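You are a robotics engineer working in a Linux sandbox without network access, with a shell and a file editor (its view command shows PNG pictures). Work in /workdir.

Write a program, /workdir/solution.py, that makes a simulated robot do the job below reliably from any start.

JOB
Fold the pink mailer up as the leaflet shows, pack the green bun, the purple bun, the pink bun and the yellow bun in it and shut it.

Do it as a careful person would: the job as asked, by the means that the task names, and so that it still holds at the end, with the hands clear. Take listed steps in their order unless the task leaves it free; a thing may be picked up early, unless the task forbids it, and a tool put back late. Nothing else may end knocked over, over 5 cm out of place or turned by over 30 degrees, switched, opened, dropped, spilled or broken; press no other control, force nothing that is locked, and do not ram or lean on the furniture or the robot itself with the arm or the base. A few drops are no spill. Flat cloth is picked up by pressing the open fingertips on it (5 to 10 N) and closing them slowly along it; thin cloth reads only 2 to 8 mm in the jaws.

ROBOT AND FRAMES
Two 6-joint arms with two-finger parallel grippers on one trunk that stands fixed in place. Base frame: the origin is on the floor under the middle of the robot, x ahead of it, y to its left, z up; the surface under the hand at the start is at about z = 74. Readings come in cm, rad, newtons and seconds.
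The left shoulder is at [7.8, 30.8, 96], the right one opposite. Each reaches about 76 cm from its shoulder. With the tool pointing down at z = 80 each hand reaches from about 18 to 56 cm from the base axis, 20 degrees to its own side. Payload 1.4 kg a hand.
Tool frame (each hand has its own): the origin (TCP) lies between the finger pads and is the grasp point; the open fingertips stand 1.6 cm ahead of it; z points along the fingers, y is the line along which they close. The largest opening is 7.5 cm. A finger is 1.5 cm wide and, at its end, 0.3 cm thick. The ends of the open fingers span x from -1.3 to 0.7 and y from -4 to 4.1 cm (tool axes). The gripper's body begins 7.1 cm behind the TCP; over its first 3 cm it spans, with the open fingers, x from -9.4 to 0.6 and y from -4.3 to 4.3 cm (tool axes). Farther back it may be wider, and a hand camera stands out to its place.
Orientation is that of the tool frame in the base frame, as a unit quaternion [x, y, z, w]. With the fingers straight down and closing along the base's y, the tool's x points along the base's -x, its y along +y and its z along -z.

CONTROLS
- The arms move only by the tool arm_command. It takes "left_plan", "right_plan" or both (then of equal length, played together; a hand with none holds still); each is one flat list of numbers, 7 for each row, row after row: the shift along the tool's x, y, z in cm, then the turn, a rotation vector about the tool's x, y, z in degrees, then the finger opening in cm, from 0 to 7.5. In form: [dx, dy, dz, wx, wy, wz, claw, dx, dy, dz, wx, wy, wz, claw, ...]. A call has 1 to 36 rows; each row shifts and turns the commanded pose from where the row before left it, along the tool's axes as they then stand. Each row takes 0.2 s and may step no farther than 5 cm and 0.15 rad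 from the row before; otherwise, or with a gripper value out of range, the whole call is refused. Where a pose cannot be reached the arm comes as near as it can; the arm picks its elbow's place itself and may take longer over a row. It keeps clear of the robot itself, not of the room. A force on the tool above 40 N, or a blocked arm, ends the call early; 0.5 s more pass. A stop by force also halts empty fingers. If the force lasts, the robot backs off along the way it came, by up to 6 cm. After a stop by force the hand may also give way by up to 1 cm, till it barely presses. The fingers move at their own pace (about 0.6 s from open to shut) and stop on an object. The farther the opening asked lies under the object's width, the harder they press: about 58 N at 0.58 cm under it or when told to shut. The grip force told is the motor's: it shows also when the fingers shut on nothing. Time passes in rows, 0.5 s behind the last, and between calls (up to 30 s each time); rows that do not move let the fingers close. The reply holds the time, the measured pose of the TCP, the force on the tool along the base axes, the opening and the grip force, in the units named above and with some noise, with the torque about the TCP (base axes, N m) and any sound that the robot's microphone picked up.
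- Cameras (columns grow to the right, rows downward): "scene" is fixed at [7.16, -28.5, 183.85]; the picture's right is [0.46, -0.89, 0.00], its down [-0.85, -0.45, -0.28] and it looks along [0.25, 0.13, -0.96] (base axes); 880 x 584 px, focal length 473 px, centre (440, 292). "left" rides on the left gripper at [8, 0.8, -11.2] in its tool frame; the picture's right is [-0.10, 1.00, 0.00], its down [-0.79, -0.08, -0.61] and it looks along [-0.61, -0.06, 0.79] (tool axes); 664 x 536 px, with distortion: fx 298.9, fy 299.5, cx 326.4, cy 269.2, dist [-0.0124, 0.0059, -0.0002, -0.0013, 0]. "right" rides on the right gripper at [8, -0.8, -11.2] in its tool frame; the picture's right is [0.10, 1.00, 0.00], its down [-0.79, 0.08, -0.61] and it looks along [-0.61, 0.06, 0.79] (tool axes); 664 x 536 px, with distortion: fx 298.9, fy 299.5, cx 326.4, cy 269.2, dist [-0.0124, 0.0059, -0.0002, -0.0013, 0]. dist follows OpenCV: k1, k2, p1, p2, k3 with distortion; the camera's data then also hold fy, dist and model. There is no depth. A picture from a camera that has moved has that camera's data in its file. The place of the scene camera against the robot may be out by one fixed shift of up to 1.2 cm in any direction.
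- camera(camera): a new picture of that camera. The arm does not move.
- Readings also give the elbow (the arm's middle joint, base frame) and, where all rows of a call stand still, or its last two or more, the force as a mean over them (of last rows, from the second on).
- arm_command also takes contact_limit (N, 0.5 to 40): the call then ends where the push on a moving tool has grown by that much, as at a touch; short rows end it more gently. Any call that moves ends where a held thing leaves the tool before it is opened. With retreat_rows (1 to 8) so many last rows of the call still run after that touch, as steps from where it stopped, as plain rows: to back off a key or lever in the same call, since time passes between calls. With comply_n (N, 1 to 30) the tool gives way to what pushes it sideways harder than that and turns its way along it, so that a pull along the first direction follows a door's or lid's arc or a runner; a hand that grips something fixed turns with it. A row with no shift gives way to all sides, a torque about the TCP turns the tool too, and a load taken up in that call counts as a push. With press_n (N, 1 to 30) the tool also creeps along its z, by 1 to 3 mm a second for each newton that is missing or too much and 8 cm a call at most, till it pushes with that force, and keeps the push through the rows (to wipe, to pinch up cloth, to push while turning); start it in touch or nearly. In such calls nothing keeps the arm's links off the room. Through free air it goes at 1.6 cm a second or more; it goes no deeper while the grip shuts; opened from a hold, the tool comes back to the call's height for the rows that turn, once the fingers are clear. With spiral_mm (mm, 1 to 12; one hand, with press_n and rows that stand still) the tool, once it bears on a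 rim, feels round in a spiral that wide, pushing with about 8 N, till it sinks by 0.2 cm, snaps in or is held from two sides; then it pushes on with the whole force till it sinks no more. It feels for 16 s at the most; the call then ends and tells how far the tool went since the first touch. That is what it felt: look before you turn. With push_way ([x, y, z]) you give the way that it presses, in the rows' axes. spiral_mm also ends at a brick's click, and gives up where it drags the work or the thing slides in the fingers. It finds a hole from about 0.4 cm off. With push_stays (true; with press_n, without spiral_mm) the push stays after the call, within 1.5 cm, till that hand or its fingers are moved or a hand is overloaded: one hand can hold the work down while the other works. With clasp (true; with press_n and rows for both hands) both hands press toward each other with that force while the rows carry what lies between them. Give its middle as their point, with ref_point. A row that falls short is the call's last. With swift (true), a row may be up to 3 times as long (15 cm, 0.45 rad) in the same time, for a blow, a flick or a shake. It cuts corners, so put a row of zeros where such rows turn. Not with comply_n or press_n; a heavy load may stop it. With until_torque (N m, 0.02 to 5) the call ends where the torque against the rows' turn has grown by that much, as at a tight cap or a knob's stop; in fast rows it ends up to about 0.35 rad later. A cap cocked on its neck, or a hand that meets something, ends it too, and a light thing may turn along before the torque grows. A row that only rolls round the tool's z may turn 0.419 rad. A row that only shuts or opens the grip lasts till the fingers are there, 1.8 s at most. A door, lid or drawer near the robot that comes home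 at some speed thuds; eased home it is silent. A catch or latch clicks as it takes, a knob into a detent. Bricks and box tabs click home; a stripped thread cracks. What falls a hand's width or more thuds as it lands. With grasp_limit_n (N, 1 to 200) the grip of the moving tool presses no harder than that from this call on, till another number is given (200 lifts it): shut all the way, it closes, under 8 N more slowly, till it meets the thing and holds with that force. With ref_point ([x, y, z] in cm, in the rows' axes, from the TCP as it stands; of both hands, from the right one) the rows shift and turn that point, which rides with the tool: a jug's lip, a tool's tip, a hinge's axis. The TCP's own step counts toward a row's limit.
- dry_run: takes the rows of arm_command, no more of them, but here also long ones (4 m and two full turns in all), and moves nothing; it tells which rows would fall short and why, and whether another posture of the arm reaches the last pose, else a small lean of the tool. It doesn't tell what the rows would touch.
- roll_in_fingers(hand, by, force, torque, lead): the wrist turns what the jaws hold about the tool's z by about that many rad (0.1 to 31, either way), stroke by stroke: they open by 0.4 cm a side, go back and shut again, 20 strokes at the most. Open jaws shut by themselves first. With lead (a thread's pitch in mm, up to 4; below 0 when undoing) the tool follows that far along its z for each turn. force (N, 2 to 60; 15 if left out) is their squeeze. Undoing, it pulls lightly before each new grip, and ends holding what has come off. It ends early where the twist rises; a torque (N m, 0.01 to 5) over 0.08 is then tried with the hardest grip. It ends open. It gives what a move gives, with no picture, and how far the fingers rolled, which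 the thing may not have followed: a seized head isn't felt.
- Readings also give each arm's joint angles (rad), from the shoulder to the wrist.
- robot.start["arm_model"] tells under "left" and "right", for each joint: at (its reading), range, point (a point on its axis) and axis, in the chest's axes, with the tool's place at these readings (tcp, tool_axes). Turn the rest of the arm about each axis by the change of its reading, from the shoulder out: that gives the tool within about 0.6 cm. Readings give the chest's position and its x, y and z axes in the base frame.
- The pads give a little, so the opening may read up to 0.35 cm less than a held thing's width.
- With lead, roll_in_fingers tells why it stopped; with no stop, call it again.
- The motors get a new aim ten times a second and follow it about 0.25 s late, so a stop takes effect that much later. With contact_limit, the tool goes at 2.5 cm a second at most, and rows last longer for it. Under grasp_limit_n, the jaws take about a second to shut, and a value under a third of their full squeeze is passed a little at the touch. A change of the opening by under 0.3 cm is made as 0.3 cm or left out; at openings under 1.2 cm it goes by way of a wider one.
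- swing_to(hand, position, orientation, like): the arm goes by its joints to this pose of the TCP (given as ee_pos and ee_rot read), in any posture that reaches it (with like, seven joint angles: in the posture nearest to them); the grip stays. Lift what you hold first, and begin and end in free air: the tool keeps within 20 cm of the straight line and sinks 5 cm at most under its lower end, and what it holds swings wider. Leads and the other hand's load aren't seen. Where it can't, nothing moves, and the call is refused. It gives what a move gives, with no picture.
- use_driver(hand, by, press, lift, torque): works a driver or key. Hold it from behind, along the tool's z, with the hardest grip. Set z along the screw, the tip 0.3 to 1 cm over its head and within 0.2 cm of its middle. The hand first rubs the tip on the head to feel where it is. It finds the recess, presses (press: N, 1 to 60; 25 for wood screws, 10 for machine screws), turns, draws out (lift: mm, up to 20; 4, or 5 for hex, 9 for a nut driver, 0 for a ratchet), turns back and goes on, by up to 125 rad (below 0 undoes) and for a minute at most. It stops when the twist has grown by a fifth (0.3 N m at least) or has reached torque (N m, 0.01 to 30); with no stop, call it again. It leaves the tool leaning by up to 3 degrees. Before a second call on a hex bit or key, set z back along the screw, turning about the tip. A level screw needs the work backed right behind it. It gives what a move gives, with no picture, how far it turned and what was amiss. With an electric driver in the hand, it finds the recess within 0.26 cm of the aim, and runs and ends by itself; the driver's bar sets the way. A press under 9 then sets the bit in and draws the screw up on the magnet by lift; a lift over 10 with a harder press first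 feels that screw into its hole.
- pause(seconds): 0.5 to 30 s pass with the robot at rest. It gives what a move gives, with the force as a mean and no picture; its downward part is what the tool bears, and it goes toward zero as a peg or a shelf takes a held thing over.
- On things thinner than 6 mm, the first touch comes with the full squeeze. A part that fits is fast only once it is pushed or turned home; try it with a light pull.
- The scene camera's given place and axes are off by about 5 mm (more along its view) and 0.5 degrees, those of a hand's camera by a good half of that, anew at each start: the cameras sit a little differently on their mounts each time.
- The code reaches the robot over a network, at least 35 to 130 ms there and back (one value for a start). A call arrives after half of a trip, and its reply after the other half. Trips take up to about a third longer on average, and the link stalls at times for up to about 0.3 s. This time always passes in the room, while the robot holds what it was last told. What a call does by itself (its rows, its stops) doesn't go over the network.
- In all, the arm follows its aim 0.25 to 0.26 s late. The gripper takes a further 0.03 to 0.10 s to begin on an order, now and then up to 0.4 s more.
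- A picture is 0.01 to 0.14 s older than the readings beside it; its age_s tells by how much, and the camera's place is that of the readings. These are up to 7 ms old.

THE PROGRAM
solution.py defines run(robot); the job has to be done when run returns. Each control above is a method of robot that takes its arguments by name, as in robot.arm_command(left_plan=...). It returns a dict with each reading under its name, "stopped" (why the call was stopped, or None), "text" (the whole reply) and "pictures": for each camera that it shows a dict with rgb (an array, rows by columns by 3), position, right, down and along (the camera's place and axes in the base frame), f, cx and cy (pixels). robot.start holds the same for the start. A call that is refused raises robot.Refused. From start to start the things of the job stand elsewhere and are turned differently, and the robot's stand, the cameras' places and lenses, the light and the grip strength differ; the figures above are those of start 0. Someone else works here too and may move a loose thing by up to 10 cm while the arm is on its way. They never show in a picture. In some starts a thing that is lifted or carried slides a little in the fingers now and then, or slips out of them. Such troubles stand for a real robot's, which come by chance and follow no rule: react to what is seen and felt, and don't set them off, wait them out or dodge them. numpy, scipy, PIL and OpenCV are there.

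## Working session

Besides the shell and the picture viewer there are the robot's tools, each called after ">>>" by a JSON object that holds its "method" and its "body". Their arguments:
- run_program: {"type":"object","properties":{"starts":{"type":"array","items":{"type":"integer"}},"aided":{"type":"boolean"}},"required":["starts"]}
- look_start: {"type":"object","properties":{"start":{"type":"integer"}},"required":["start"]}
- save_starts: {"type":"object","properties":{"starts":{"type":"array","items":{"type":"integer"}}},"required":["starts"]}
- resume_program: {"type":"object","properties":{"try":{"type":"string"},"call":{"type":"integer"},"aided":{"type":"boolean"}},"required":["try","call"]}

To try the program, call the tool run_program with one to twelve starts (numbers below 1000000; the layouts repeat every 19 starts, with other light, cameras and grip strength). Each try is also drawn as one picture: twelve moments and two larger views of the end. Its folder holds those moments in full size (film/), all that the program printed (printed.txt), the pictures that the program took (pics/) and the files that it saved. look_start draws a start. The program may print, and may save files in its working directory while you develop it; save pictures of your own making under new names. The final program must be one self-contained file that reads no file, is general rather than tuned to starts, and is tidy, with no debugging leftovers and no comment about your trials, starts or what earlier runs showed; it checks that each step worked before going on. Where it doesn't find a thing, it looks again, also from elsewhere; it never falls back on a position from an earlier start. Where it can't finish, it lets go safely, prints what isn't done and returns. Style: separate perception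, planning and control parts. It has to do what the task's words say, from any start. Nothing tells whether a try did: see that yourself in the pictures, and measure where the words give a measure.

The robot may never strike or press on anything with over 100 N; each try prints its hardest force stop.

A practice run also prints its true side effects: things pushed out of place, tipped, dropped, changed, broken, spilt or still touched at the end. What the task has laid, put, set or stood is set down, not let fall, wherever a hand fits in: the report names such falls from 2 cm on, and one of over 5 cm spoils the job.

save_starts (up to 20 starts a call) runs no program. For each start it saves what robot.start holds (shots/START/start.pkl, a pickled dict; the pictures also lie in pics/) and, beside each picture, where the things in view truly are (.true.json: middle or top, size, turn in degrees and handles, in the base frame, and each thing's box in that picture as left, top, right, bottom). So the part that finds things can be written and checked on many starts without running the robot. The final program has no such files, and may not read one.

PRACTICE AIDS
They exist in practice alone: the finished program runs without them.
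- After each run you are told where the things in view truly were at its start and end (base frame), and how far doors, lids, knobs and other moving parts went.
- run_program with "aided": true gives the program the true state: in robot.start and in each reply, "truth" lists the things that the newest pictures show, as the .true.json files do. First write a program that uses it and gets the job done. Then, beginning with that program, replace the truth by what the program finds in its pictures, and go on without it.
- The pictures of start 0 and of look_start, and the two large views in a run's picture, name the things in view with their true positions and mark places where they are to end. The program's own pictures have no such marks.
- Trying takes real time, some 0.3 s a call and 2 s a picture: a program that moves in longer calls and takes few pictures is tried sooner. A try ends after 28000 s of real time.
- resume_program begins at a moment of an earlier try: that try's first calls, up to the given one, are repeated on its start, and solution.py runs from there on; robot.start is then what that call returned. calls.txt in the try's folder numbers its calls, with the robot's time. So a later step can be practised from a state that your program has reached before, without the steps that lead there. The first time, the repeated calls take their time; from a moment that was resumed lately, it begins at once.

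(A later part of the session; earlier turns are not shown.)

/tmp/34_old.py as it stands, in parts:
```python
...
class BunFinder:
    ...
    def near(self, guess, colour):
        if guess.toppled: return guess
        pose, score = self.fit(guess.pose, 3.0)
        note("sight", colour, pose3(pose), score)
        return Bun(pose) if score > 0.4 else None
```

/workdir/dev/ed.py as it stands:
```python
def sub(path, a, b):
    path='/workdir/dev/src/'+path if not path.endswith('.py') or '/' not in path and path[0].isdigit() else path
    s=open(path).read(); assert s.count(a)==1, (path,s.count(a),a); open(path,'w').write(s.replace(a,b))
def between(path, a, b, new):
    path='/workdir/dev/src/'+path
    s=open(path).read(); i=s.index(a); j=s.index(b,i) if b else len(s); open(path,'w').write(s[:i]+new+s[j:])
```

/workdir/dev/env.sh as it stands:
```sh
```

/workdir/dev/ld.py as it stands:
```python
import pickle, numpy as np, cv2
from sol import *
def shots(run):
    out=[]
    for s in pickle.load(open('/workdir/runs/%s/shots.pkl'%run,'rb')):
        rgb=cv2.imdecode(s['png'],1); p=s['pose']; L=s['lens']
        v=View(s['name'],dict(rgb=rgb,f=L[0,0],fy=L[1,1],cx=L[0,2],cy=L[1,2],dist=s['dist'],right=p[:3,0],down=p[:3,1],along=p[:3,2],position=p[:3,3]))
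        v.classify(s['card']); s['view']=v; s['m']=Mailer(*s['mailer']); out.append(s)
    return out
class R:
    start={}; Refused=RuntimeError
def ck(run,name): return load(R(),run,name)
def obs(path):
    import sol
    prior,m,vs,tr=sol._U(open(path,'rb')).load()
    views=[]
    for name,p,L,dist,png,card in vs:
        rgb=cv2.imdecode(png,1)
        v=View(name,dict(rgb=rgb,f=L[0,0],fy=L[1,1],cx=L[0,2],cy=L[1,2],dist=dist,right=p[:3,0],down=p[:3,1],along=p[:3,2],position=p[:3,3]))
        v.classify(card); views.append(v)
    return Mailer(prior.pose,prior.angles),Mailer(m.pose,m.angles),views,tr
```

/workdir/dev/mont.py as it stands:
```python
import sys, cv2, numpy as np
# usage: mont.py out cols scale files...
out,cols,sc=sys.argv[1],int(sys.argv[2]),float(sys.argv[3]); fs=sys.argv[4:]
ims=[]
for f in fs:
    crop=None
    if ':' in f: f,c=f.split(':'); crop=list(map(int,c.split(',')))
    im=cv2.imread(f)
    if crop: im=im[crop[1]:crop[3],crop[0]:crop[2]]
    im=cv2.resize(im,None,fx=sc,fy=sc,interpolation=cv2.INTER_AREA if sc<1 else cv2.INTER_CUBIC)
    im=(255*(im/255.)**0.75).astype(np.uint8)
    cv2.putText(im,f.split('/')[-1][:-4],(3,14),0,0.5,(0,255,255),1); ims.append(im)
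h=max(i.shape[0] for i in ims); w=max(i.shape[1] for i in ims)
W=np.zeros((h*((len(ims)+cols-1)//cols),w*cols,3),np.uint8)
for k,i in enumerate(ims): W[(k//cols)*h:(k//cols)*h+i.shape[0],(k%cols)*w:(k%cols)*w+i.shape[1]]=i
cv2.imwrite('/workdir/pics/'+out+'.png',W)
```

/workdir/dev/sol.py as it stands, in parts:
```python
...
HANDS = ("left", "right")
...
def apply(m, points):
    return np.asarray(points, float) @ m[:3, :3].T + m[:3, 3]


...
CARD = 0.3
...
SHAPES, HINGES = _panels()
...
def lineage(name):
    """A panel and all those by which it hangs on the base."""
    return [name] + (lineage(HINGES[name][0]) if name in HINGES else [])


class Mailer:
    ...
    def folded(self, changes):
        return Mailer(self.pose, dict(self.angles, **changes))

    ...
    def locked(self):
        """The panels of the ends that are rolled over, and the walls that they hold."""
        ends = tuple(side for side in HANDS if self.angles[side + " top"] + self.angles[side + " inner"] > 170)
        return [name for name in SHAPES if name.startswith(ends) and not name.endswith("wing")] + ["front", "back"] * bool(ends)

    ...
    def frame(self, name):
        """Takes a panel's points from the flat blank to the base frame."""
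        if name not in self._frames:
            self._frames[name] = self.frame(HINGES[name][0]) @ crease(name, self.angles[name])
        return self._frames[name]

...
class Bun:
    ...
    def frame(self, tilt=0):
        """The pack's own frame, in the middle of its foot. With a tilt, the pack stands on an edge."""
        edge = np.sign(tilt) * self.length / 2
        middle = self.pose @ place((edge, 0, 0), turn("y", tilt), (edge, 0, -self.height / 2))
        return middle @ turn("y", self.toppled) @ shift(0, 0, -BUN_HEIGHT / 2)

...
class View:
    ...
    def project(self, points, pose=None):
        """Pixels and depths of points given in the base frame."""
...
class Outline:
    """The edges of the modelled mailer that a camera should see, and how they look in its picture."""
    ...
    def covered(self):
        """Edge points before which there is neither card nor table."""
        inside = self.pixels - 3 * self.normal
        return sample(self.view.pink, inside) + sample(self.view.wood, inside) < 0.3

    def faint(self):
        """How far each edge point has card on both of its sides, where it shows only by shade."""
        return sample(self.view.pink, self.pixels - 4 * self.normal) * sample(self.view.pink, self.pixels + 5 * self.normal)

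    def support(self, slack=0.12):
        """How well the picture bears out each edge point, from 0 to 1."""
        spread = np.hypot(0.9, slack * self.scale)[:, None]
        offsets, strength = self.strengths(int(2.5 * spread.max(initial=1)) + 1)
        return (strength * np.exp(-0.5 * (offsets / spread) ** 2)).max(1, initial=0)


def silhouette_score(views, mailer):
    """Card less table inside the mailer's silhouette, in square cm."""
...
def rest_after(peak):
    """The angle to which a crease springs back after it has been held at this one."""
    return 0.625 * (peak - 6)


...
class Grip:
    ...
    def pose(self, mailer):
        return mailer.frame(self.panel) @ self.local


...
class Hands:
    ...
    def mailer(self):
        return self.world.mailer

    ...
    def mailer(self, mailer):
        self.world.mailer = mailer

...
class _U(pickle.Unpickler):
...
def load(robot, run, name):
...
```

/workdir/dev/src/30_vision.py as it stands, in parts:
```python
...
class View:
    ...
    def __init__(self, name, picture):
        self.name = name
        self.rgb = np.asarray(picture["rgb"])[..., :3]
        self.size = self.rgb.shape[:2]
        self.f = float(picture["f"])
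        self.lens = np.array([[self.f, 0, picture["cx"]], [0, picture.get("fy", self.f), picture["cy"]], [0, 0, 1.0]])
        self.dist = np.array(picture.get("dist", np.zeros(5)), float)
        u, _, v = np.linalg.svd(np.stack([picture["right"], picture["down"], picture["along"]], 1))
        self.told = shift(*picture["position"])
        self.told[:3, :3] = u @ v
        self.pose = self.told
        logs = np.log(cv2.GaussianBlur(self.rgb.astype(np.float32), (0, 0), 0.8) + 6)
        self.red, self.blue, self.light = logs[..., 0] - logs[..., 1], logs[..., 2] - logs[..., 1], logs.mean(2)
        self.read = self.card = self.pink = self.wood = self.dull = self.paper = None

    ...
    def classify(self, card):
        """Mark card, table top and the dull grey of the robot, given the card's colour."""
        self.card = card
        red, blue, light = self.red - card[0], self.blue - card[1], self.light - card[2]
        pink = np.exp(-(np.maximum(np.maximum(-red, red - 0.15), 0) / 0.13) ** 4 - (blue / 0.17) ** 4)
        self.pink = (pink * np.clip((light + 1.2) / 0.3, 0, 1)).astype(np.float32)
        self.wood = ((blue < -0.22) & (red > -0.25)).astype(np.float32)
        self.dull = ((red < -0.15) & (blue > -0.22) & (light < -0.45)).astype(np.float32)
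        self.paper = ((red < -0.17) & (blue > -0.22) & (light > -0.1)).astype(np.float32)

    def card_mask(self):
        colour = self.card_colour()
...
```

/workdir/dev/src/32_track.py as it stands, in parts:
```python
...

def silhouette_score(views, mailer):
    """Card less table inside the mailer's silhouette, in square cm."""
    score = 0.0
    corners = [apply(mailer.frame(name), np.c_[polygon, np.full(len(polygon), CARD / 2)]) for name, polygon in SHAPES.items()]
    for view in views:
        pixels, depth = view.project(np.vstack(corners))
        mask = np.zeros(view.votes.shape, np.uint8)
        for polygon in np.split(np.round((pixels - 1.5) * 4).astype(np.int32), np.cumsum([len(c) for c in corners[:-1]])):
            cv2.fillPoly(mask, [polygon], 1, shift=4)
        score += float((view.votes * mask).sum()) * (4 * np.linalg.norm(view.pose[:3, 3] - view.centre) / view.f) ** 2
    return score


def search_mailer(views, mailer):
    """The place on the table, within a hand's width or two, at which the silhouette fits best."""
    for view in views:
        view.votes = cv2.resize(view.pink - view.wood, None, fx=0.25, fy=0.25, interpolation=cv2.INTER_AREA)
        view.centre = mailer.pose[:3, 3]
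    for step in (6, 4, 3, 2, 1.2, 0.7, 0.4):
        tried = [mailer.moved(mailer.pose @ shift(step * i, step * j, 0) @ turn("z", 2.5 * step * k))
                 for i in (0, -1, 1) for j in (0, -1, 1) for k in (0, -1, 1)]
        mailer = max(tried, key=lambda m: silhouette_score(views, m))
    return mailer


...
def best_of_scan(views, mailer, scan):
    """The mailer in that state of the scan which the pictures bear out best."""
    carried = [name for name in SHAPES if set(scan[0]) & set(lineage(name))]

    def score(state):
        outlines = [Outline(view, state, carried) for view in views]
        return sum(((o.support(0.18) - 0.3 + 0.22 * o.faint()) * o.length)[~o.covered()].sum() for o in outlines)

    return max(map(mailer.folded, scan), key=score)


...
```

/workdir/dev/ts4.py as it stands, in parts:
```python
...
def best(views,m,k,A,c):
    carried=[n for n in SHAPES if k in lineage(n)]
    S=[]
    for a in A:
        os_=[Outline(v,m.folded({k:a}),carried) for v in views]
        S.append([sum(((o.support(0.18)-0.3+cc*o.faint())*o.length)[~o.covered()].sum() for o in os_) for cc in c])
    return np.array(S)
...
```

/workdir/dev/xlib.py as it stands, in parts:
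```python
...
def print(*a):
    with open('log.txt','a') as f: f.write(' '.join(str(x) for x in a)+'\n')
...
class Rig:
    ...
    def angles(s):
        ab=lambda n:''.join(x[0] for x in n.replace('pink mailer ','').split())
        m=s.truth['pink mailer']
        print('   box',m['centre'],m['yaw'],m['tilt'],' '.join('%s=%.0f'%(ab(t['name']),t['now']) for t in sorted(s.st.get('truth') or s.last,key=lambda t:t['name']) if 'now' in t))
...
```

```bash
cd /workdir/dev; . ./env.sh; cat > ts5.py <<'E'
from ld import *
import sol,glob
def parts(view,state,k):
    carried=[n for n in SHAPES if k in lineage(n)]
    o=Outline(view,state,carried)
    if not len(o.pixels): return np.zeros((0,4))
    par,(x,y),far=HINGES[k]
    a=np.array([x*far,y*far,CARD/2]); d=np.array([y,-x,0.])
    P=apply(state.frame(k),np.array([a+d*t for t in np.linspace((SHAPES[k]@d[:2]).min(),(SHAPES[k]@d[:2]).max(),60)]))
    dist=cKDTree(view.project(P)[0]).query(o.pixels)[0]/o.scale
    return np.c_[o.support(0.18),o.length,dist,o.faint()][~o.covered()]
data=[]
cases=dict(pickle.load(open('cases.pkl','rb')))
for p in sorted(glob.glob('/workdir/runs/0[67]*/obs_*.pkl')):
    try: prior,m,vs,tr=sol._U(open(p,'rb')).load()
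    except Exception: continue
    a=prior.angles; todo=[]
    if p in cases: todo.append((cases[p],np.arange(0,110,3.)))
    if a['lid']==90: todo.append(('lid',np.arange(30,94,3.)))
    if abs(a['tuck']-rest_after(80))<1e-6: todo.append(('tuck',np.arange(0,70,3.)))
    if len(vs)==2 and a['tuck']<5 and abs(a['left wing']-rest_after(153))<1e-6: todo.append(('tuck',np.arange(0,70,3.)))
    for s in HANDS:
        if a[s+' outer']==42: todo.append((s+' outer',np.arange(0,61,3.)))
        if len(vs)>=2 and a[s+' wing']<3 and m.locked() and any(v[0]==s for v in vs) and 'start1' in p: todo.append((s+' wing',np.arange(0,110,3.)))
        if len(vs)==3 and a[s+' back ear']<3 and abs(a['front']-82)<1e-6: todo+= [(s+' back ear',np.arange(0,110,3.)),(s+' front ear',np.arange(0,110,3.))]
    if not todo: continue
    prior,m,views,tr=obs(p)
    for v in views:
        v.votes=cv2.resize(v.pink-v.wood,None,fx=.25,fy=.25,interpolation=cv2.INTER_AREA); v.centre=m.pose[:3,3]
    for k,A in todo:
        if k not in tr: continue
        data.append((p,k,tr[k],A,[[parts(v,m.folded({k:x}),k) for v in views] for x in A],np.array([silhouette_score(views,m.folded({k:x})) for x in A])))
pickle.dump(data,open('scan_data.pkl','wb')); print(len(data))
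E
time python3 ts5.py
cat > ts3.py <<'E'
import pickle,numpy as np,itertools
data=pickle.load(open('scan_data.pkl','rb'))
for c,h,w in itertools.product((0,0.12,0.17,0.22),(0,1),(0,0.15,0.3)):
    f=lambda R:((R[:,0]-0.3+c*R[:,3])*R[:,1]*(np.clip(R[:,2]/0.5-1,0,1) if h else 1)).sum()
    M={}
    for p,k,t,A,S,sil in data:
        s=np.array([sum(f(R) for R in s) for s in S])+w*sil; near=np.abs(A-t)<13
        if near.all() or not near.any(): continue
        M.setdefault(k.split()[-1]+('+' if t>20 else '0'),[]).append(s[near].max()-s[~near].max())
    print(c,h,w,' '.join('%s:%d/%d %.1f'%(k,sum(np.array(v)<0),len(v),min(v)) for k,v in sorted(M.items())))
E
python3 ts3.py
```

```text
211
0 0 0 ear+:1/60 -1.1 ear0:0/30 8.3 lid+:0/8 24.7 outer+:0/29 17.6 tuck+:0/9 5.0 tuck0:0/7 14.0 wing+:8/23 -3.6 wing0:0/45 1.6
0 0 0.15 ear+:1/60 -0.6 ear0:0/30 8.4 lid+:0/8 30.0 outer+:0/29 28.8 tuck+:0/9 6.3 tuck0:0/7 14.9 wing+:8/23 -3.5 wing0:0/45 4.1
0 0 0.3 ear+:1/60 -0.6 ear0:0/30 8.4 lid+:0/8 33.9 outer+:0/29 40.3 tuck+:0/9 7.0 tuck0:0/7 15.7 wing+:7/23 -3.3 wing0:0/45 6.5
0 1 0 ear+:3/60 -1.0 ear0:0/30 0.7 lid+:0/8 29.9 outer+:0/29 14.6 tuck+:0/9 4.5 tuck0:0/7 10.3 wing+:9/23 -4.0 wing0:1/45 -0.1
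0 1 0.15 ear+:3/60 -1.0 ear0:0/30 0.7 lid+:0/8 31.6 outer+:0/29 27.1 tuck+:0/9 5.3 tuck0:0/7 14.3 wing+:8/23 -4.0 wing0:0/45 3.8
0 1 0.3 ear+:2/60 -1.0 ear0:0/30 0.7 lid+:0/8 32.2 outer+:0/29 38.6 tuck+:0/9 6.2 tuck0:0/7 15.8 wing+:8/23 -3.9 wing0:0/45 6.1
0.12 0 0 ear+:0/60 0.7 ear0:0/30 4.8 lid+:0/8 12.0 outer+:0/29 15.9 tuck+:1/9 -1.2 tuck0:0/7 13.3 wing+:1/23 -0.1 wing0:0/45 0.5
0.12 0 0.15 ear+:0/60 0.7 ear0:0/30 4.8 lid+:0/8 17.3 outer+:0/29 27.1 tuck+:0/9 1.4 tuck0:0/7 14.2 wing+:0/23 0.0 wing0:0/45 2.8
0.12 0 0.3 ear+:0/60 0.7 ear0:0/30 4.8 lid+:0/8 22.6 outer+:0/29 38.6 tuck+:0/9 4.0 tuck0:0/7 15.1 wing+:0/23 0.1 wing0:0/45 5.2
0.12 1 0 ear+:0/60 0.9 ear0:1/30 -1.6 lid+:0/8 17.3 outer+:0/29 14.6 tuck+:0/9 4.5 tuck0:0/7 8.7 wing+:4/23 -0.8 wing0:0/45 0.3
0.12 1 0.15 ear+:0/60 0.9 ear0:1/30 -1.6 lid+:0/8 22.6 outer+:0/29 25.8 tuck+:0/9 5.3 tuck0:0/7 14.3 wing+:4/23 -0.7 wing0:0/45 2.7
0.12 1 0.3 ear+:0/60 0.9 ear0:1/30 -1.6 lid+:0/8 27.9 outer+:0/29 37.3 tuck+:0/9 6.2 tuck0:0/7 15.3 wing+:1/23 -0.7 wing0:0/45 5.2
0.17 0 0 ear+:0/60 0.7 ear0:0/30 3.2 lid+:0/8 6.8 outer+:0/29 15.2 tuck+:1/9 -3.8 tuck0:0/7 13.0 wing+:0/23 1.4 wing0:0/45 0.4
0.17 0 0.15 ear+:0/60 0.7 ear0:0/30 3.2 lid+:0/8 12.1 outer+:0/29 26.4 tuck+:1/9 -1.2 tuck0:0/7 13.9 wing+:0/23 1.5 wing0:0/45 2.2
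0.17 0 0.3 ear+:0/60 0.7 ear0:0/30 3.2 lid+:0/8 17.4 outer+:0/29 37.9 tuck+:0/9 1.4 tuck0:0/7 14.8 wing+:0/23 1.6 wing0:0/45 4.7
0.17 1 0 ear+:0/60 0.9 ear0:1/30 -2.4 lid+:0/8 12.0 outer+:0/29 14.3 tuck+:0/9 4.5 tuck0:0/7 7.7 wing+:0/23 0.6 wing0:0/45 0.5
0.17 1 0.15 ear+:0/60 0.9 ear0:1/30 -2.3 lid+:0/8 17.4 outer+:0/29 25.2 tuck+:0/9 5.3 tuck0:0/7 13.8 wing+:0/23 0.6 wing0:0/45 2.3
0.17 1 0.3 ear+:0/60 0.9 ear0:1/30 -2.3 lid+:0/8 22.7 outer+:0/29 36.8 tuck+:0/9 6.2 tuck0:0/7 15.0 wing+:0/23 0.6 wing0:0/45 4.8
0.22 0 0 ear+:0/60 0.6 ear0:0/30 1.6 lid+:0/8 1.5 outer+:0/29 14.5 tuck+:2/9 -6.4 tuck0:0/7 10.5 wing+:0/23 2.7 wing0:0/45 0.3
0.22 0 0.15 ear+:0/60 0.6 ear0:0/30 1.6 lid+:0/8 6.8 outer+:0/29 25.7 tuck+:1/9 -3.8 tuck0:0/7 13.6 wing+:0/23 2.7 wing0:0/45 1.7
0.22 0 0.3 ear+:0/60 0.6 ear0:0/30 1.6 lid+:0/8 12.1 outer+:0/29 37.3 tuck+:1/9 -1.1 tuck0:0/7 14.5 wing+:0/23 2.7 wing0:0/45 4.1
0.22 1 0 ear+:0/60 0.9 ear0:1/30 -2.9 lid+:0/8 6.8 outer+:0/29 13.7 tuck+:0/9 3.8 tuck0:0/7 6.7 wing+:0/23 1.9 wing0:0/45 0.4
0.22 1 0.15 ear+:0/60 0.9 ear0:1/30 -2.9 lid+:0/8 12.1 outer+:0/29 24.6 tuck+:0/9 4.7 tuck0:0/7 13.1 wing+:0/23 1.9 wing0:0/45 1.9
0.22 1 0.3 ear+:0/60 0.9 ear0:1/30 -2.8 lid+:0/8 17.4 outer+:0/29 36.3 tuck+:0/9 5.6 tuck0:0/7 14.7 wing+:0/23 2.0 wing0:0/45 4.3
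real	1m20.183s
user	1m18.057s
sys	0m0.618s
```

```bash
cd /workdir/dev; . ./env.sh; cat > e1.py <<'E'
from ed import *
sub('32_track.py','''def silhouette_score(views, mailer):
    """Card less table inside the mailer's silhouette, in square cm."""''','''def silhouette_score(views, mailer, centre):
    """Card less table inside the mailer's silhouette, in square cm at this centre."""''')
sub('32_track.py',"view.pose[:3, 3] - view.centre)","view.pose[:3, 3] - centre)")
sub('32_track.py','''    for view in views:
        view.votes = cv2.resize(view.pink - view.wood, None, fx=0.25, fy=0.25, interpolation=cv2.INTER_AREA)
        view.centre = mailer.pose[:3, 3]
''','''    centre = mailer.pose[:3, 3]
''')
sub('32_track.py',"silhouette_score(views, m))","silhouette_score(views, m, centre))")
sub('32_track.py','''    """The mailer in that state of the scan which the pictures bear out best."""''','''    """The mailer in that state of the scan which the pictures bear out best; in doubt, near the expected one."""''')
sub('32_track.py','''        return sum(((o.support(0.18) - 0.3 + 0.22 * o.faint()) * o.length)[~o.covered()].sum() for o in outlines)
''','''        edges = sum(((o.support(0.18) - 0.3 + 0.15 * o.faint()) * o.length)[~o.covered()].sum() for o in outlines)
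        expected = all(abs(state.angles[name] - mailer.angles[name]) < 12 for name in scan[0])
        return edges + 0.35 * silhouette_score(views, state, mailer.pose[:3, 3]) + 1.2 * expected
''')
sub('30_vision.py',"self.pink = self.wood = self.dull = self.paper = None","self.pink = self.wood = self.dull = self.paper = self.votes = None")
sub('30_vision.py','''(light > -0.1)).astype(np.float32)
''','''(light > -0.1)).astype(np.float32)
        self.votes = cv2.resize(self.pink - self.wood, None, fx=0.25, fy=0.25, interpolation=cv2.INTER_AREA)
''')
E
python3 e1.py; ./build.sh x_full.py; R=/workdir/runs/076_start11/pics; python3 mont.py m 2 1.0 $R/038_scene.png:200,0,864,536 $R/042_left.png /workdir/runs/076_start15/pics/038_scene.png:200,48,864,584 /workdir/runs/076_start11/pics/040_left.png;  W=170 ./lg.sh 076_start15 | grep -v "^cal" | sed -n 40,75p; grep -c . /workdir/runs/076_start15/calls.txt;  ls /workdir/runs/076_start15/pics | grep png | sed -n 25,50p | tr '\n' ' '
```

```text
pick yellow 1.00 0 0 0 False
sight yellow 52.80 -29.84 16.0 0 0.81
sight yellow 52.90 -29.80 14.0 0 0.81
sight yellow 52.87 -29.71 16.0 0 0.78
t92 #75 bun w 4.79 f 6.7 r p 18.2 -28.7 3.5 e 0.10 -0.09 -0.04 F -1 0 0 | (28.3 -6.1 13) 
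    yellow bun [52.5, -30.0, 76.1] in box [ 18.2  -28.73   2.1 ] yaw 2 tilt 0
siding yellow 0.88 44.00 -49.00 0.0
t99 #80 set w 4.79 r p 5.3 -45.4 3.3 e -0.03 -0.02 0.04 F -1 1 3 | (28.3 -6.1 13) 
    yellow bun [43.6, -48.9, 76.0] in box [  5.28 -45.14   2.  ] yaw -14 tilt 0
pick pink 0.94 -10 0 0 False
sight pink 19.32 -44.64 35.0 0 0.58
sight pink 19.24 -44.70 33.0 0 0.56
sight pink 19.17 -44.62 35.0 0 0.28
XX Setback('the pink bun is not as it was seen') clear_table:2469 tidy:2459 pick_bun:2412 sight_bun:2399
## clear the table 1
t112 #93 see sl 28.57 -5.68 12.3 moved [-0.12  0.18 -0.1 ] share 0.89/176  | (28.3 -6.1 13) 
t119 #98 see lrs 28.56 -5.75 12.4 moved [-0.02 -0.06  0.07] share 0.88/567  | (28.3 -6.1 13) 
    seen left 61.69 -7.81 -9.0 0 ['purple'] 0.30
    seen right 72.88 -25.60 9.0 0 ['purple'] 0.43
    seen right 71.36 -10.23 9.0 0 [] 0.35
    seen right 47.74 -57.95 -6.0 0 [] 0.38
    seen right 68.91 -36.17 -4.0 0 ['purple'] 0.33
    seen right 68.67 -36.12 -4.0 0 ['purple'] 0.33
XX Setback('the pink bun was not found') clear_table:2465 find_buns:2388
## clear the table 2
t156 #135 see slr 28.65 -5.73 12.3 moved [ 0.09 -0.   -0.06] share 0.92/331  | (28.3 -6.1 13) 
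t164 #140 see lrs 28.59 -5.76 12.4 moved [-0.07 -0.01  0.07] share 0.90/568  | (28.3 -6.1 13) 
    seen left 61.85 -9.12 -47.0 0 ['purple'] 0.31
    seen right 72.51 -25.83 9.0 0 ['purple'] 0.43
    seen right 71.36 -10.23 9.0 0 [] 0.36
    seen right 47.56 -57.39 -4.0 0 [] 0.36
    seen right 69.39 -36.21 -6.0 0 ['purple'] 0.33
    seen right 69.38 -36.15 -6.0 0 ['purple'] 0.33
XX Setback('the pink bun was not found') clear_table:2465 find_buns:2388
## clear the table 3
t200 #177 see slr 28.63 -5.72 12.3 moved [ 0.05  0.02 -0.06] share 0.92/332  | (28.3 -6.1 13) 
302
045_left.png 047_left.png 060_left.png 063_left.png 066_left.png 068_left.png 079_left.png 083_right.png 085_right.png 089_right.png 100_right.png 104_right.png 106_right.png 109_right.png 111_scene.png 112_left.png 116_left.png 117_right.png 118_scene.png 119_scene.png 120_right.png 121_left.png 123_left.png 124_scene.png 126_right.png 127_scene.png [ WARN:0@0.079] global loadsave.cpp:275 findDecoder imread_('/workdir/runs/076_start15/pics/038_scene.png'): can't open/read file: check file path/integrity
Traceback (most recent call last):
  File "/workdir/dev/mont.py", line 9, in <module>
    if crop: im=im[crop[1]:crop[3],crop[0]:crop[2]]
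                ~~^^^^^^^^^^^^^^^^^^^^^^^^^^^^^^^^^
TypeError: 'NoneType' object is not subscriptable
```

View /workdir/pics/m.png

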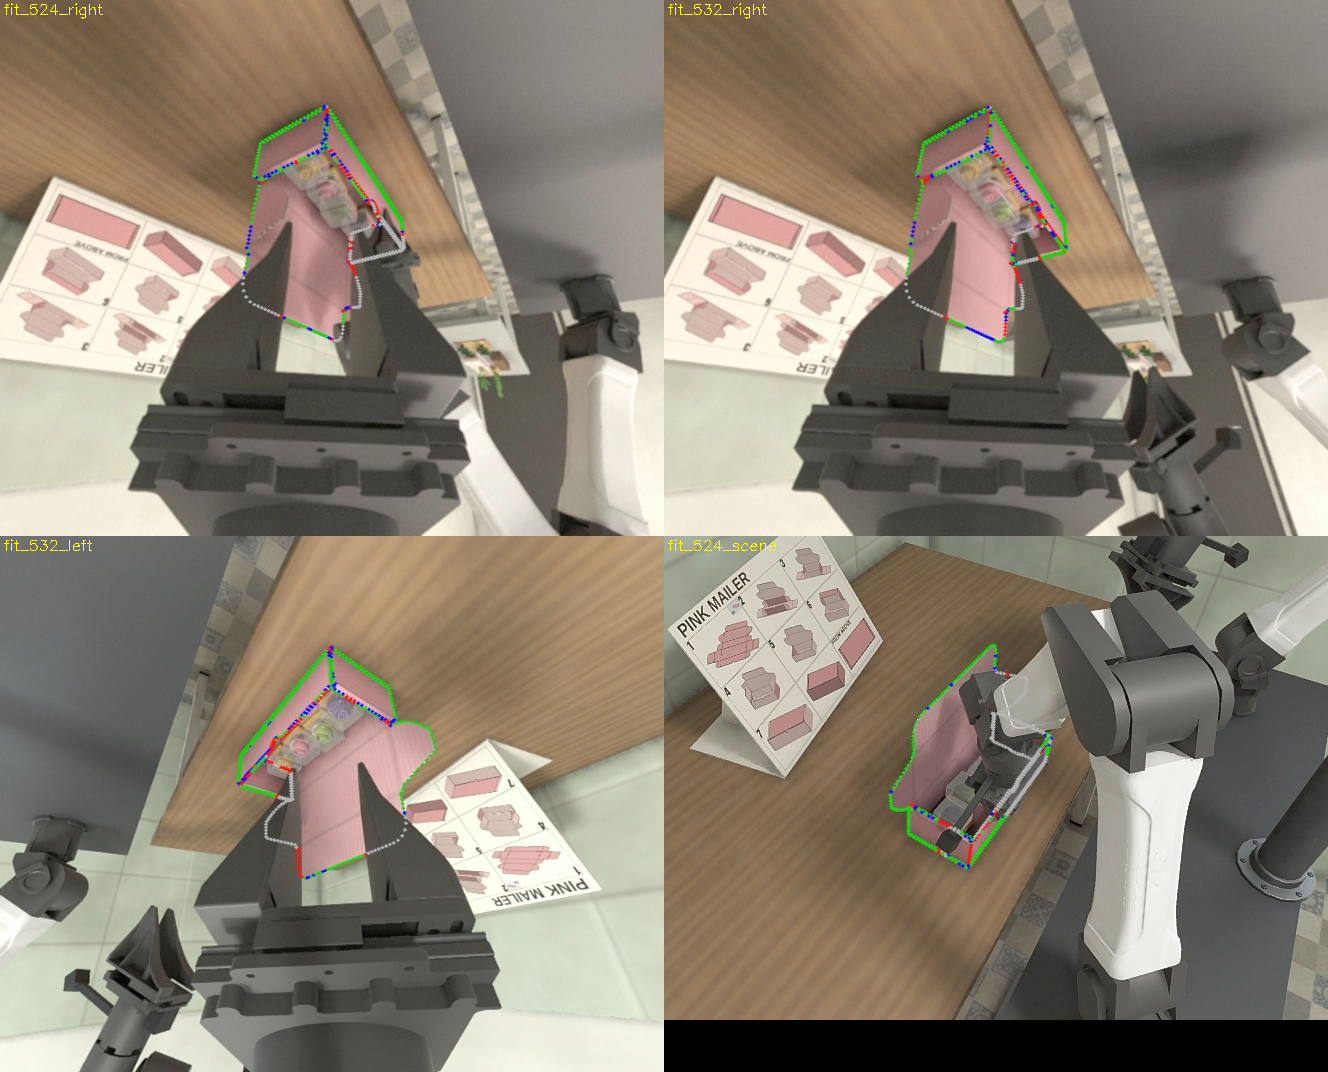

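```bash
cd /workdir/dev; . ./env.sh; R=/workdir/runs/076_start11/pics; Q=/workdir/runs/076_start15/pics; ls $Q | grep png | sed -n 18,27p | tr '\n' ' '; python3 mont.py m 3 0.75 $R/038_scene.png:200,0,864,536 $R/042_left.png $Q/119_scene.png:200,48,864,584 $Q/104_right.png $Q/106_right.png $Q/109_right.png
```

```text
029_left.png 030_right.png 033_left.png 034_right.png 039_scene.png 040_scene.png 043_left.png 045_left.png 047_left.png 060_left.png 
```

View /workdir/pics/m.png

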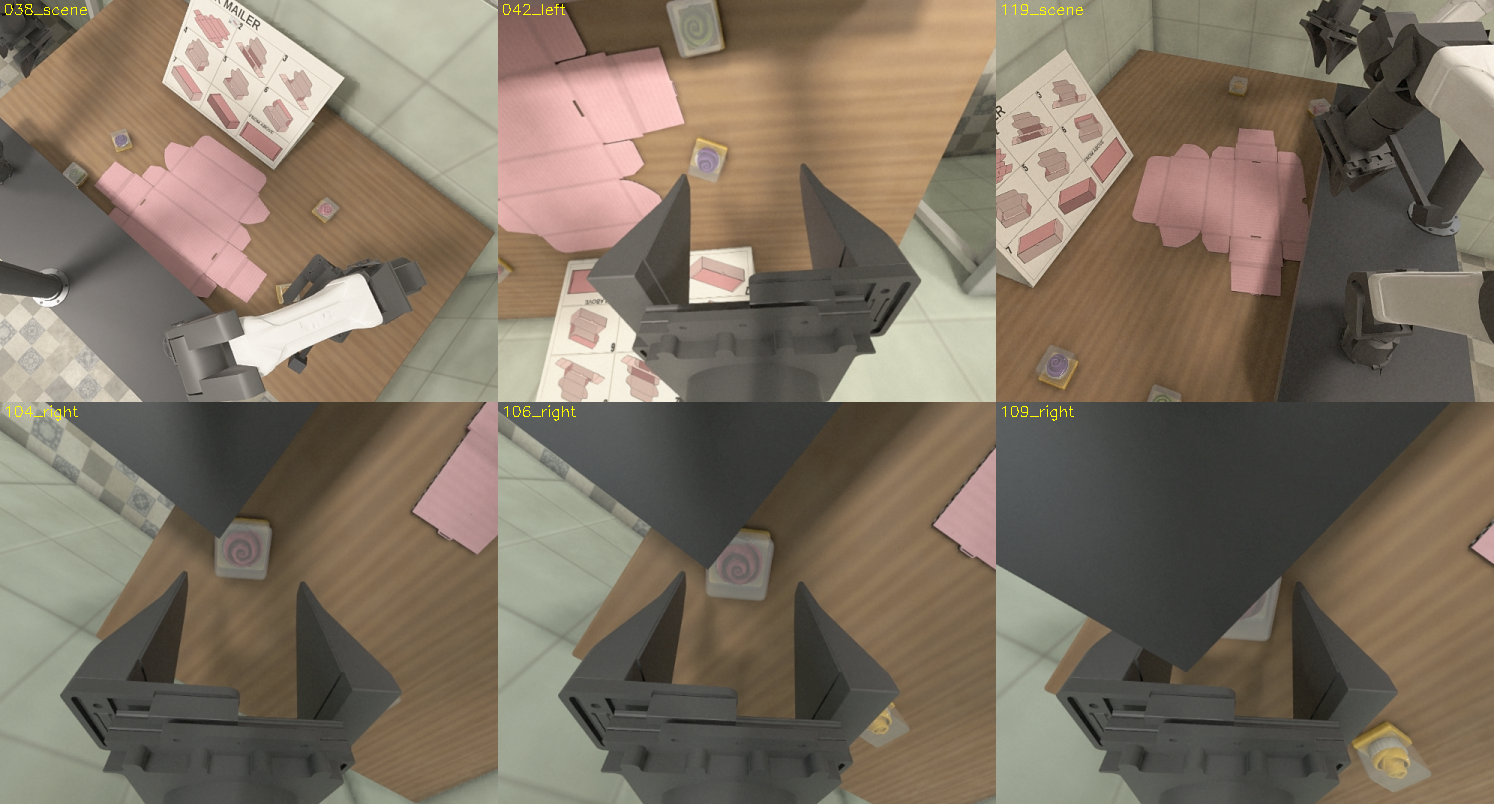

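```bash
cd /workdir/dev; . ./env.sh; cat src/35_room.py; sed -n 1,60p src/37_plan.py; cat tb2.py | head -30
```

```text
# ======================================================================== planning: what is in the way

class Solid:
    """A union of convex parts, each given by its corners."""

    def __init__(self, parts):
        planes = [np.unique(ConvexHull(p).equations.round(5), axis=0) for p in parts]
        self.starts = np.cumsum([0] + [len(p) for p in planes[:-1]])
        self.planes = np.vstack(planes)
        self.corners = np.vstack(parts)

    def distance(self, points):
        """Distance of each point, below 0 inside (a little too small beyond the edges)."""
        heights = self.planes[:, :3] @ points.T + self.planes[:, 3:]
        return np.maximum.reduceat(heights, self.starts, axis=0).min(0)


def _finger():
    """One finger in the tool's frame with its pad at y = 0, from slices (z, least x, thickness)."""
    slices = [(TIP, -1.3, 0.3), (-1.3, -3.6, 0.95), (-3.0, -6.0, 1.7), (-4.2, -9.2, 2.6), (-6.6, -9.9, 2.6)]
    rings = [block((x, 0.65), (0, thick), [z]) for z, x, thick in slices]
    return Solid([np.vstack(pair) for pair in zip(rings, rings[1:])])


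FINGER = _finger()
PALM = Solid([block((-9.4, 0.6), (-4.3, 4.3), (-7.1, -9.0)), block((-7.6, -1.2), (-3.2, 3.2), (-9.0, -20.0)),
              block((-9.5, -7.6), (-2, 2), (-9.0, -10.5)), block((-1.2, 8.0), (-1.2, 1.2), (-11.6, -12.6)),
              apply(shift(8.45, 0, -12) @ turn("y", -38), block((-1.2, 1.2), (-2.0, 2.0), (-1.2, 1.2)))])
SHOULDER = np.array([(5.8 * cosd(a), 5.8 * sind(a), z) for a in range(0, 360, 45) for z in (-10, 6)])
PLATE = Solid([block((-12, 16.2), (-43.5, 43.5), (79, 86.3)), block((2, 8), (-3, 3), (86, 190))] + [apply(arm_foot(h), SHOULDER) for h in HANDS])
PAD = 0.17


def hand_corners(width):
    finger = FINGER.corners + (0, width / 2 + PAD, 0)
    return np.vstack([PALM.corners, finger, finger * (1, -1, 1)])


def arm_balls(frames):
    """Centres and radii of balls that cover the arm behind the hand."""
    chains = [(1, (0, 0, 0), (0, 0, 26.4), 4.8, 5), (2, (-6, 0, 0), (-6, 0, 24.5), 4.2, 7), (3, (-2, 0, 7.4), (-8, 0, 7.4), 4.0, 3)]
    centres = np.vstack([apply(frames[i], np.linspace(a, b, n)) for i, a, b, _, n in chains])
    return centres, np.concatenate([[radius] * n for *_, radius, n in chains])


def hand_balls(pose, width):
    """Rough cover of the hand, for keeping the two hands apart."""
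    y = width / 2 + 1
    balls = np.array([(-0.5, s * (y - 0.6), 0.3, 1.6) for s in (1, -1)] + [(-2, s * y, -2.5, 2.8) for s in (1, -1)]
                     + [(x, s * max(y, 2), -6, 3.3) for s in (1, -1) for x in (-1.7, -7.3)]
                     + [(-4.4, 0, z, 4.0) for z in (-10, -13.5, -17)] + [(3, 0, -11.8, 2.0), (8.2, 0, -11.8, 2.6)])
    return apply(pose, balls[:, :3]), balls[:, 3]


def gap_to_points(pose, width, points, fingers=True):
    """Least distance from the hand to any of the points; card between the pads doesn't count."""
    local = apply(inverse(pose), points)
    local = local[(np.abs(local - (0, 0, -9)) < (13, 10, 14)).all(1)]
    if not len(local):
        return 3.0
    gap = PALM.distance(local).min()
    local[:, 1] = np.abs(local[:, 1]) - width / 2 - PAD
    local = local[(local[:, 1] > (0.25 if width < 1 else -3)) | (local[:, 2] < -6.6)]
    return min(gap, FINGER.distance(local).min()) if fingers and len(local) else gap


def gap_to_balls(centres, radii, points, sizes=0.0):
    square = (centres ** 2).sum(1)[:, None] + (points ** 2).sum(1) - 2 * centres @ points.T
    if np.isscalar(sizes):
        return float((np.sqrt(np.maximum(square.min(1), 0)) - radii).min()) - sizes
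    return float((np.sqrt(np.maximum(square, 0)) - radii[:, None] - sizes).min())


def whole_arm_balls(frames, width):
    return tuple(np.concatenate(pair) for pair in zip(arm_balls(frames), hand_balls(frames[-1], width)))


def joint_margin(q):
    return -90.0 if q is None else float(np.degrees(np.minimum(q - JOINT_LOW, JOINT_HIGH - q).min()))


class Room:
    """What one arm has to keep clear of: the table, the robot's own stand and other arm, and things given as points."""

    def __init__(self, cal, points, other_arm=None, load=0.0):
        self.cal, self.points, self.other_arm, self.load = cal, points, other_arm, load
        self.ceiling = np.inf

    def gaps(self, q, width):
        frames = self.cal.frames(q)
        pose = frames[-1]
        centres, radii = whole_arm_balls(frames, width)
        corners, as_read = hand_corners(width), arm_frames(self.cal.hand, q)
        gaps = {"table": min(apply(pose, corners)[:, 2].min(), (centres[:15, 2] - radii[:15]).min()) - TABLE,
                "stand": min(PLATE.distance(apply(as_read[-1], corners)).min() - 1.0,
                             (PLATE.distance(whole_arm_balls(as_read, width)[0][5:]) - radii[5:]).min()),
                "hand": gap_to_points(pose, width, self.points),
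                "arm": gap_to_balls(centres[:15], radii[:15], self.points)}
        if self.load:
            gaps["load"] = min(gap_to_balls(pose[None, :3, 3], self.load, self.points), pose[2, 3] - 0.85 * self.load - TABLE,
                               self.ceiling - pose[2, 3])
        if self.other_arm is not None:
            gaps["other arm"] = gap_to_balls(centres, radii, *self.other_arm) - 1.0
        return gaps

    def gap(self, q, width):
        return min(self.gaps(q, width).values())

    def _free(self, a, b, width, ends, safe):
        """The postures and their gaps along a straight joint-space line, or None if it isn't free."""
        span = float(np.abs(b - a) @ (45, 45, 35, 25, 20, 12)) + 1e-9
        way, s = [], 0.0
        while True:
            q = a + (b - a) * s
            gap = self.gap(q, width)
            need = min([safe] + [g - 0.2 + 4 * np.linalg.norm(q - end) for end, g in ends])
            if gap < need:
                return None
            way.append((q, gap))
            if s == 1.0:
                return way
            s = min(1.0, s + float(np.clip(1.5 * gap, 1.0, 4.0)) / span)

    def _detours(self, q):
        pose = self.cal.frames(q)[-1]
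        inward = np.r_[0.4 * ((30, 32 * SIDE[self.cal.hand]) - pose[:2, 3]), 14]
        tried = [shift(0, 0, up) @ pose @ shift(0, 0, -back) for up, back in ((5, 0), (11, 0), (20, 0), (0, 2), (0, 5), (0, 10), (3, 3), (8, 8))]
        tried += [shift(*inward) @ pose, shift(-7, 0, 8) @ pose, shift(0, 8 * SIDE[self.cal.hand], 7) @ pose]
        return [self.cal.joints_for(p) for p in tried]

    def _level_detours(self, begin, end):
        a, b = (self.cal.frames(q)[-1] for q in (begin, end))
        asides = ((0, 0), (7, 0), (-7, 0), (0, 7), (0, -7), (14, 0), (-12, 0))
        return [self.cal.joints_for(shift(x, y, 0) @ blend(a, b, s)) for x, y in asides for s in np.arange(0.1, 1, 0.2)]

    def route(self, begin, end, width):
        """Postures, each with its gap, along a free way between two postures; None if none is found. A load is kept low."""
        level = max(self.cal.frames(q)[-1][2, 3] for q in (begin, end))
        for rise, safe in itertools.product((3.5, 9, np.inf) if self.load else [np.inf], (2.5, 1.4, 0.6)):
            self.ceiling = level + rise
            way = self._route(begin, end, width, safe)
            if way is not None:
                return way
        return None

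    def _route(self, begin, end, width, safe):
        ends = [(q, self.gap(q, width)) for q in (begin, end)]
        direct = self._free(begin, end, width, ends, safe)
        if direct is not None:
            return direct
        hand, random = self.cal.hand, np.random.default_rng(0)
        nodes = self._detours(begin) + self._detours(end) + self._detours((begin + end) / 2)
        nodes += [self.cal.joints_for(place((x, y * SIDE[hand], 104), aim((0.4, 0, -1), (-1, 0, 0)))) for x, y in ((30, 42), (34, 22))]
        nodes += self._level_detours(begin, end) if self.load else []
        edges = {}
        for _ in range(4):
            nodes = [q for q in nodes if joint_margin(q) > 1 and self.gap(q, width) > 0.4 * safe]
            points = np.array([begin, end] + nodes)
            lengths = np.linalg.norm(points[:, None] - points, axis=2) + 0.05
            while True:
                for (i, j), way in edges.items():
                    lengths[i, j] *= way is not None
                before = dijkstra(lengths, indices=0, return_predecessors=True)[1]
                path = [1]
                while path[-1] > 0:
                    path.append(before[path[-1]])
                if path[-1] < 0:
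                    break
                steps = list(zip(path[:0:-1], path[-2::-1]))
                for i, j in sorted(steps, key=lambda step: step[1] != 1):
                    if (i, j) not in edges:
                        edges[i, j] = self._free(points[i], points[j], width, ends, safe)
                    if edges[i, j] is None:
                        break
                else:
                    return [stop for step in steps for stop in edges[step]]
            nodes += [q + random.normal(0, 0.3, 6) for q in (begin, end, (begin + end) / 2) for _ in range(8)]
        return None


# ======================================================================== planning: holds and places

def rest_after(peak):
    """The angle to which a crease springs back after it has been held at this one."""
    return 0.625 * (peak - 6)


def between(a, b, count):
    """States of the mailer from just after a up to b."""
    return [Mailer(blend(a.pose, b.pose, s), {n: a.angles[n] + s * (b.angles[n] - a.angles[n]) for n in SHAPES})
            for s in np.arange(1, count + 1) / count]


def mirrored(hand, x, y, yaw):
    """A place on the table that is given for the right hand."""
    return on_table(x, -SIDE[hand] * y, -SIDE[hand] * yaw)


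class Grip:
    """A hand's hold on both faces of a flap, given on the flat blank for the right hand."""

    def __init__(self, hand, panel, point, way, camera_way):
        flip = np.array([1, -SIDE[hand], 1])
        self.hand, self.panel = hand, panel
        self.local = place(flip * (*point, CARD / 2), aim(flip * (*way, 0), flip * (*camera_way, 0)))

    def pose(self, mailer):
        return mailer.frame(self.panel) @ self.local


def ear_grip(hand, wall, slant=38, high=4.25, out=3.5):
    """From the side, slanting down toward the wall's crease, with the camera on that crease's side."""
    x = 1 if wall == "back" else -1
    return Grip(hand, "%s %s ear" % (hand, wall), (x * (HALF_DEPTH + high), -12.5 - out), (-x * sind(slant), cosd(slant)), (-x, 0))


def scoop_grip(hand):
    """On a back ear that has only just left the table."""
    return ear_grip(hand, "back", 20, 3.25, 3.2)


def wall_grip(hand, slant=10, along=9.3):
    """From above on the front wall, toward the hand's own end."""
    return Grip(hand, "front", (-HALF_DEPTH - 4.9, -along), (cosd(slant), sind(slant)), (0, -1))


def wing_grip(hand, slant=42):
    """From the side, slanting down, with the camera below."""
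    return Grip(hand, hand + " wing", (17.4, -15.4), (-sind(slant), cosd(slant)), (-1, 0))


def tuck_grip(hand, slant=65):
    """From the side, slanting down, with the camera above."""
    return Grip(hand, "tuck", (25.6, -9.4), (-cosd(slant), sind(slant)), (0, 1))


def upright(hand, roll=0, forward=0, inward=0):
    """Tool pointing down, rolled so that its camera goes outward, with its tip leaning forward and inward."""
    s = SIDE[hand]
    return turn("x", -s * inward) @ turn("y", -forward) @ aim((0, 0, -1), (-cosd(roll), s * sind(roll), 0))
from sol import *
import util,sys
for i in range(19):
    st=util.start(i); th=util.truth(i); line=[]
    for cam in ('scene','left','right'):
        v=View(cam,st['pictures'][cam]); c=v.card_colour()
        if c is None: continue
        v.classify(c); f=BunFinder(v,Mailer(on_table(35,0,0)),[])
        fits=sorted((f.fit(Bun(p),3.0) for p in f.spots()),key=lambda x:-x[1]); seen=[]
        for b,sc in fits:
            if sc<0.42 or any(np.hypot(*(b.pose-o.pose)[:2,3])<3.5 for o in seen): continue
            seen.append(b)
            n,t=min(((n,t) for n,t in th.items() if n.endswith(' bun')),key=lambda nt:np.hypot(*(b.pose[:2,3]-nt[1]['centre'][:2])))
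            d=np.hypot(*(b.pose[:2,3]-t['centre'][:2])); cs=''.join(c[:2] for c in f.colours_of(b))
            line.append('%s:%s %.2f'%(cam[0],cs,sc)+('' if cs==n[:2] and not b.toppled and d<4 else '!!t%d[%s %.1f]'%(b.toppled,n[:2],d)))
    print(i,' '.join(line),flush=True)
```

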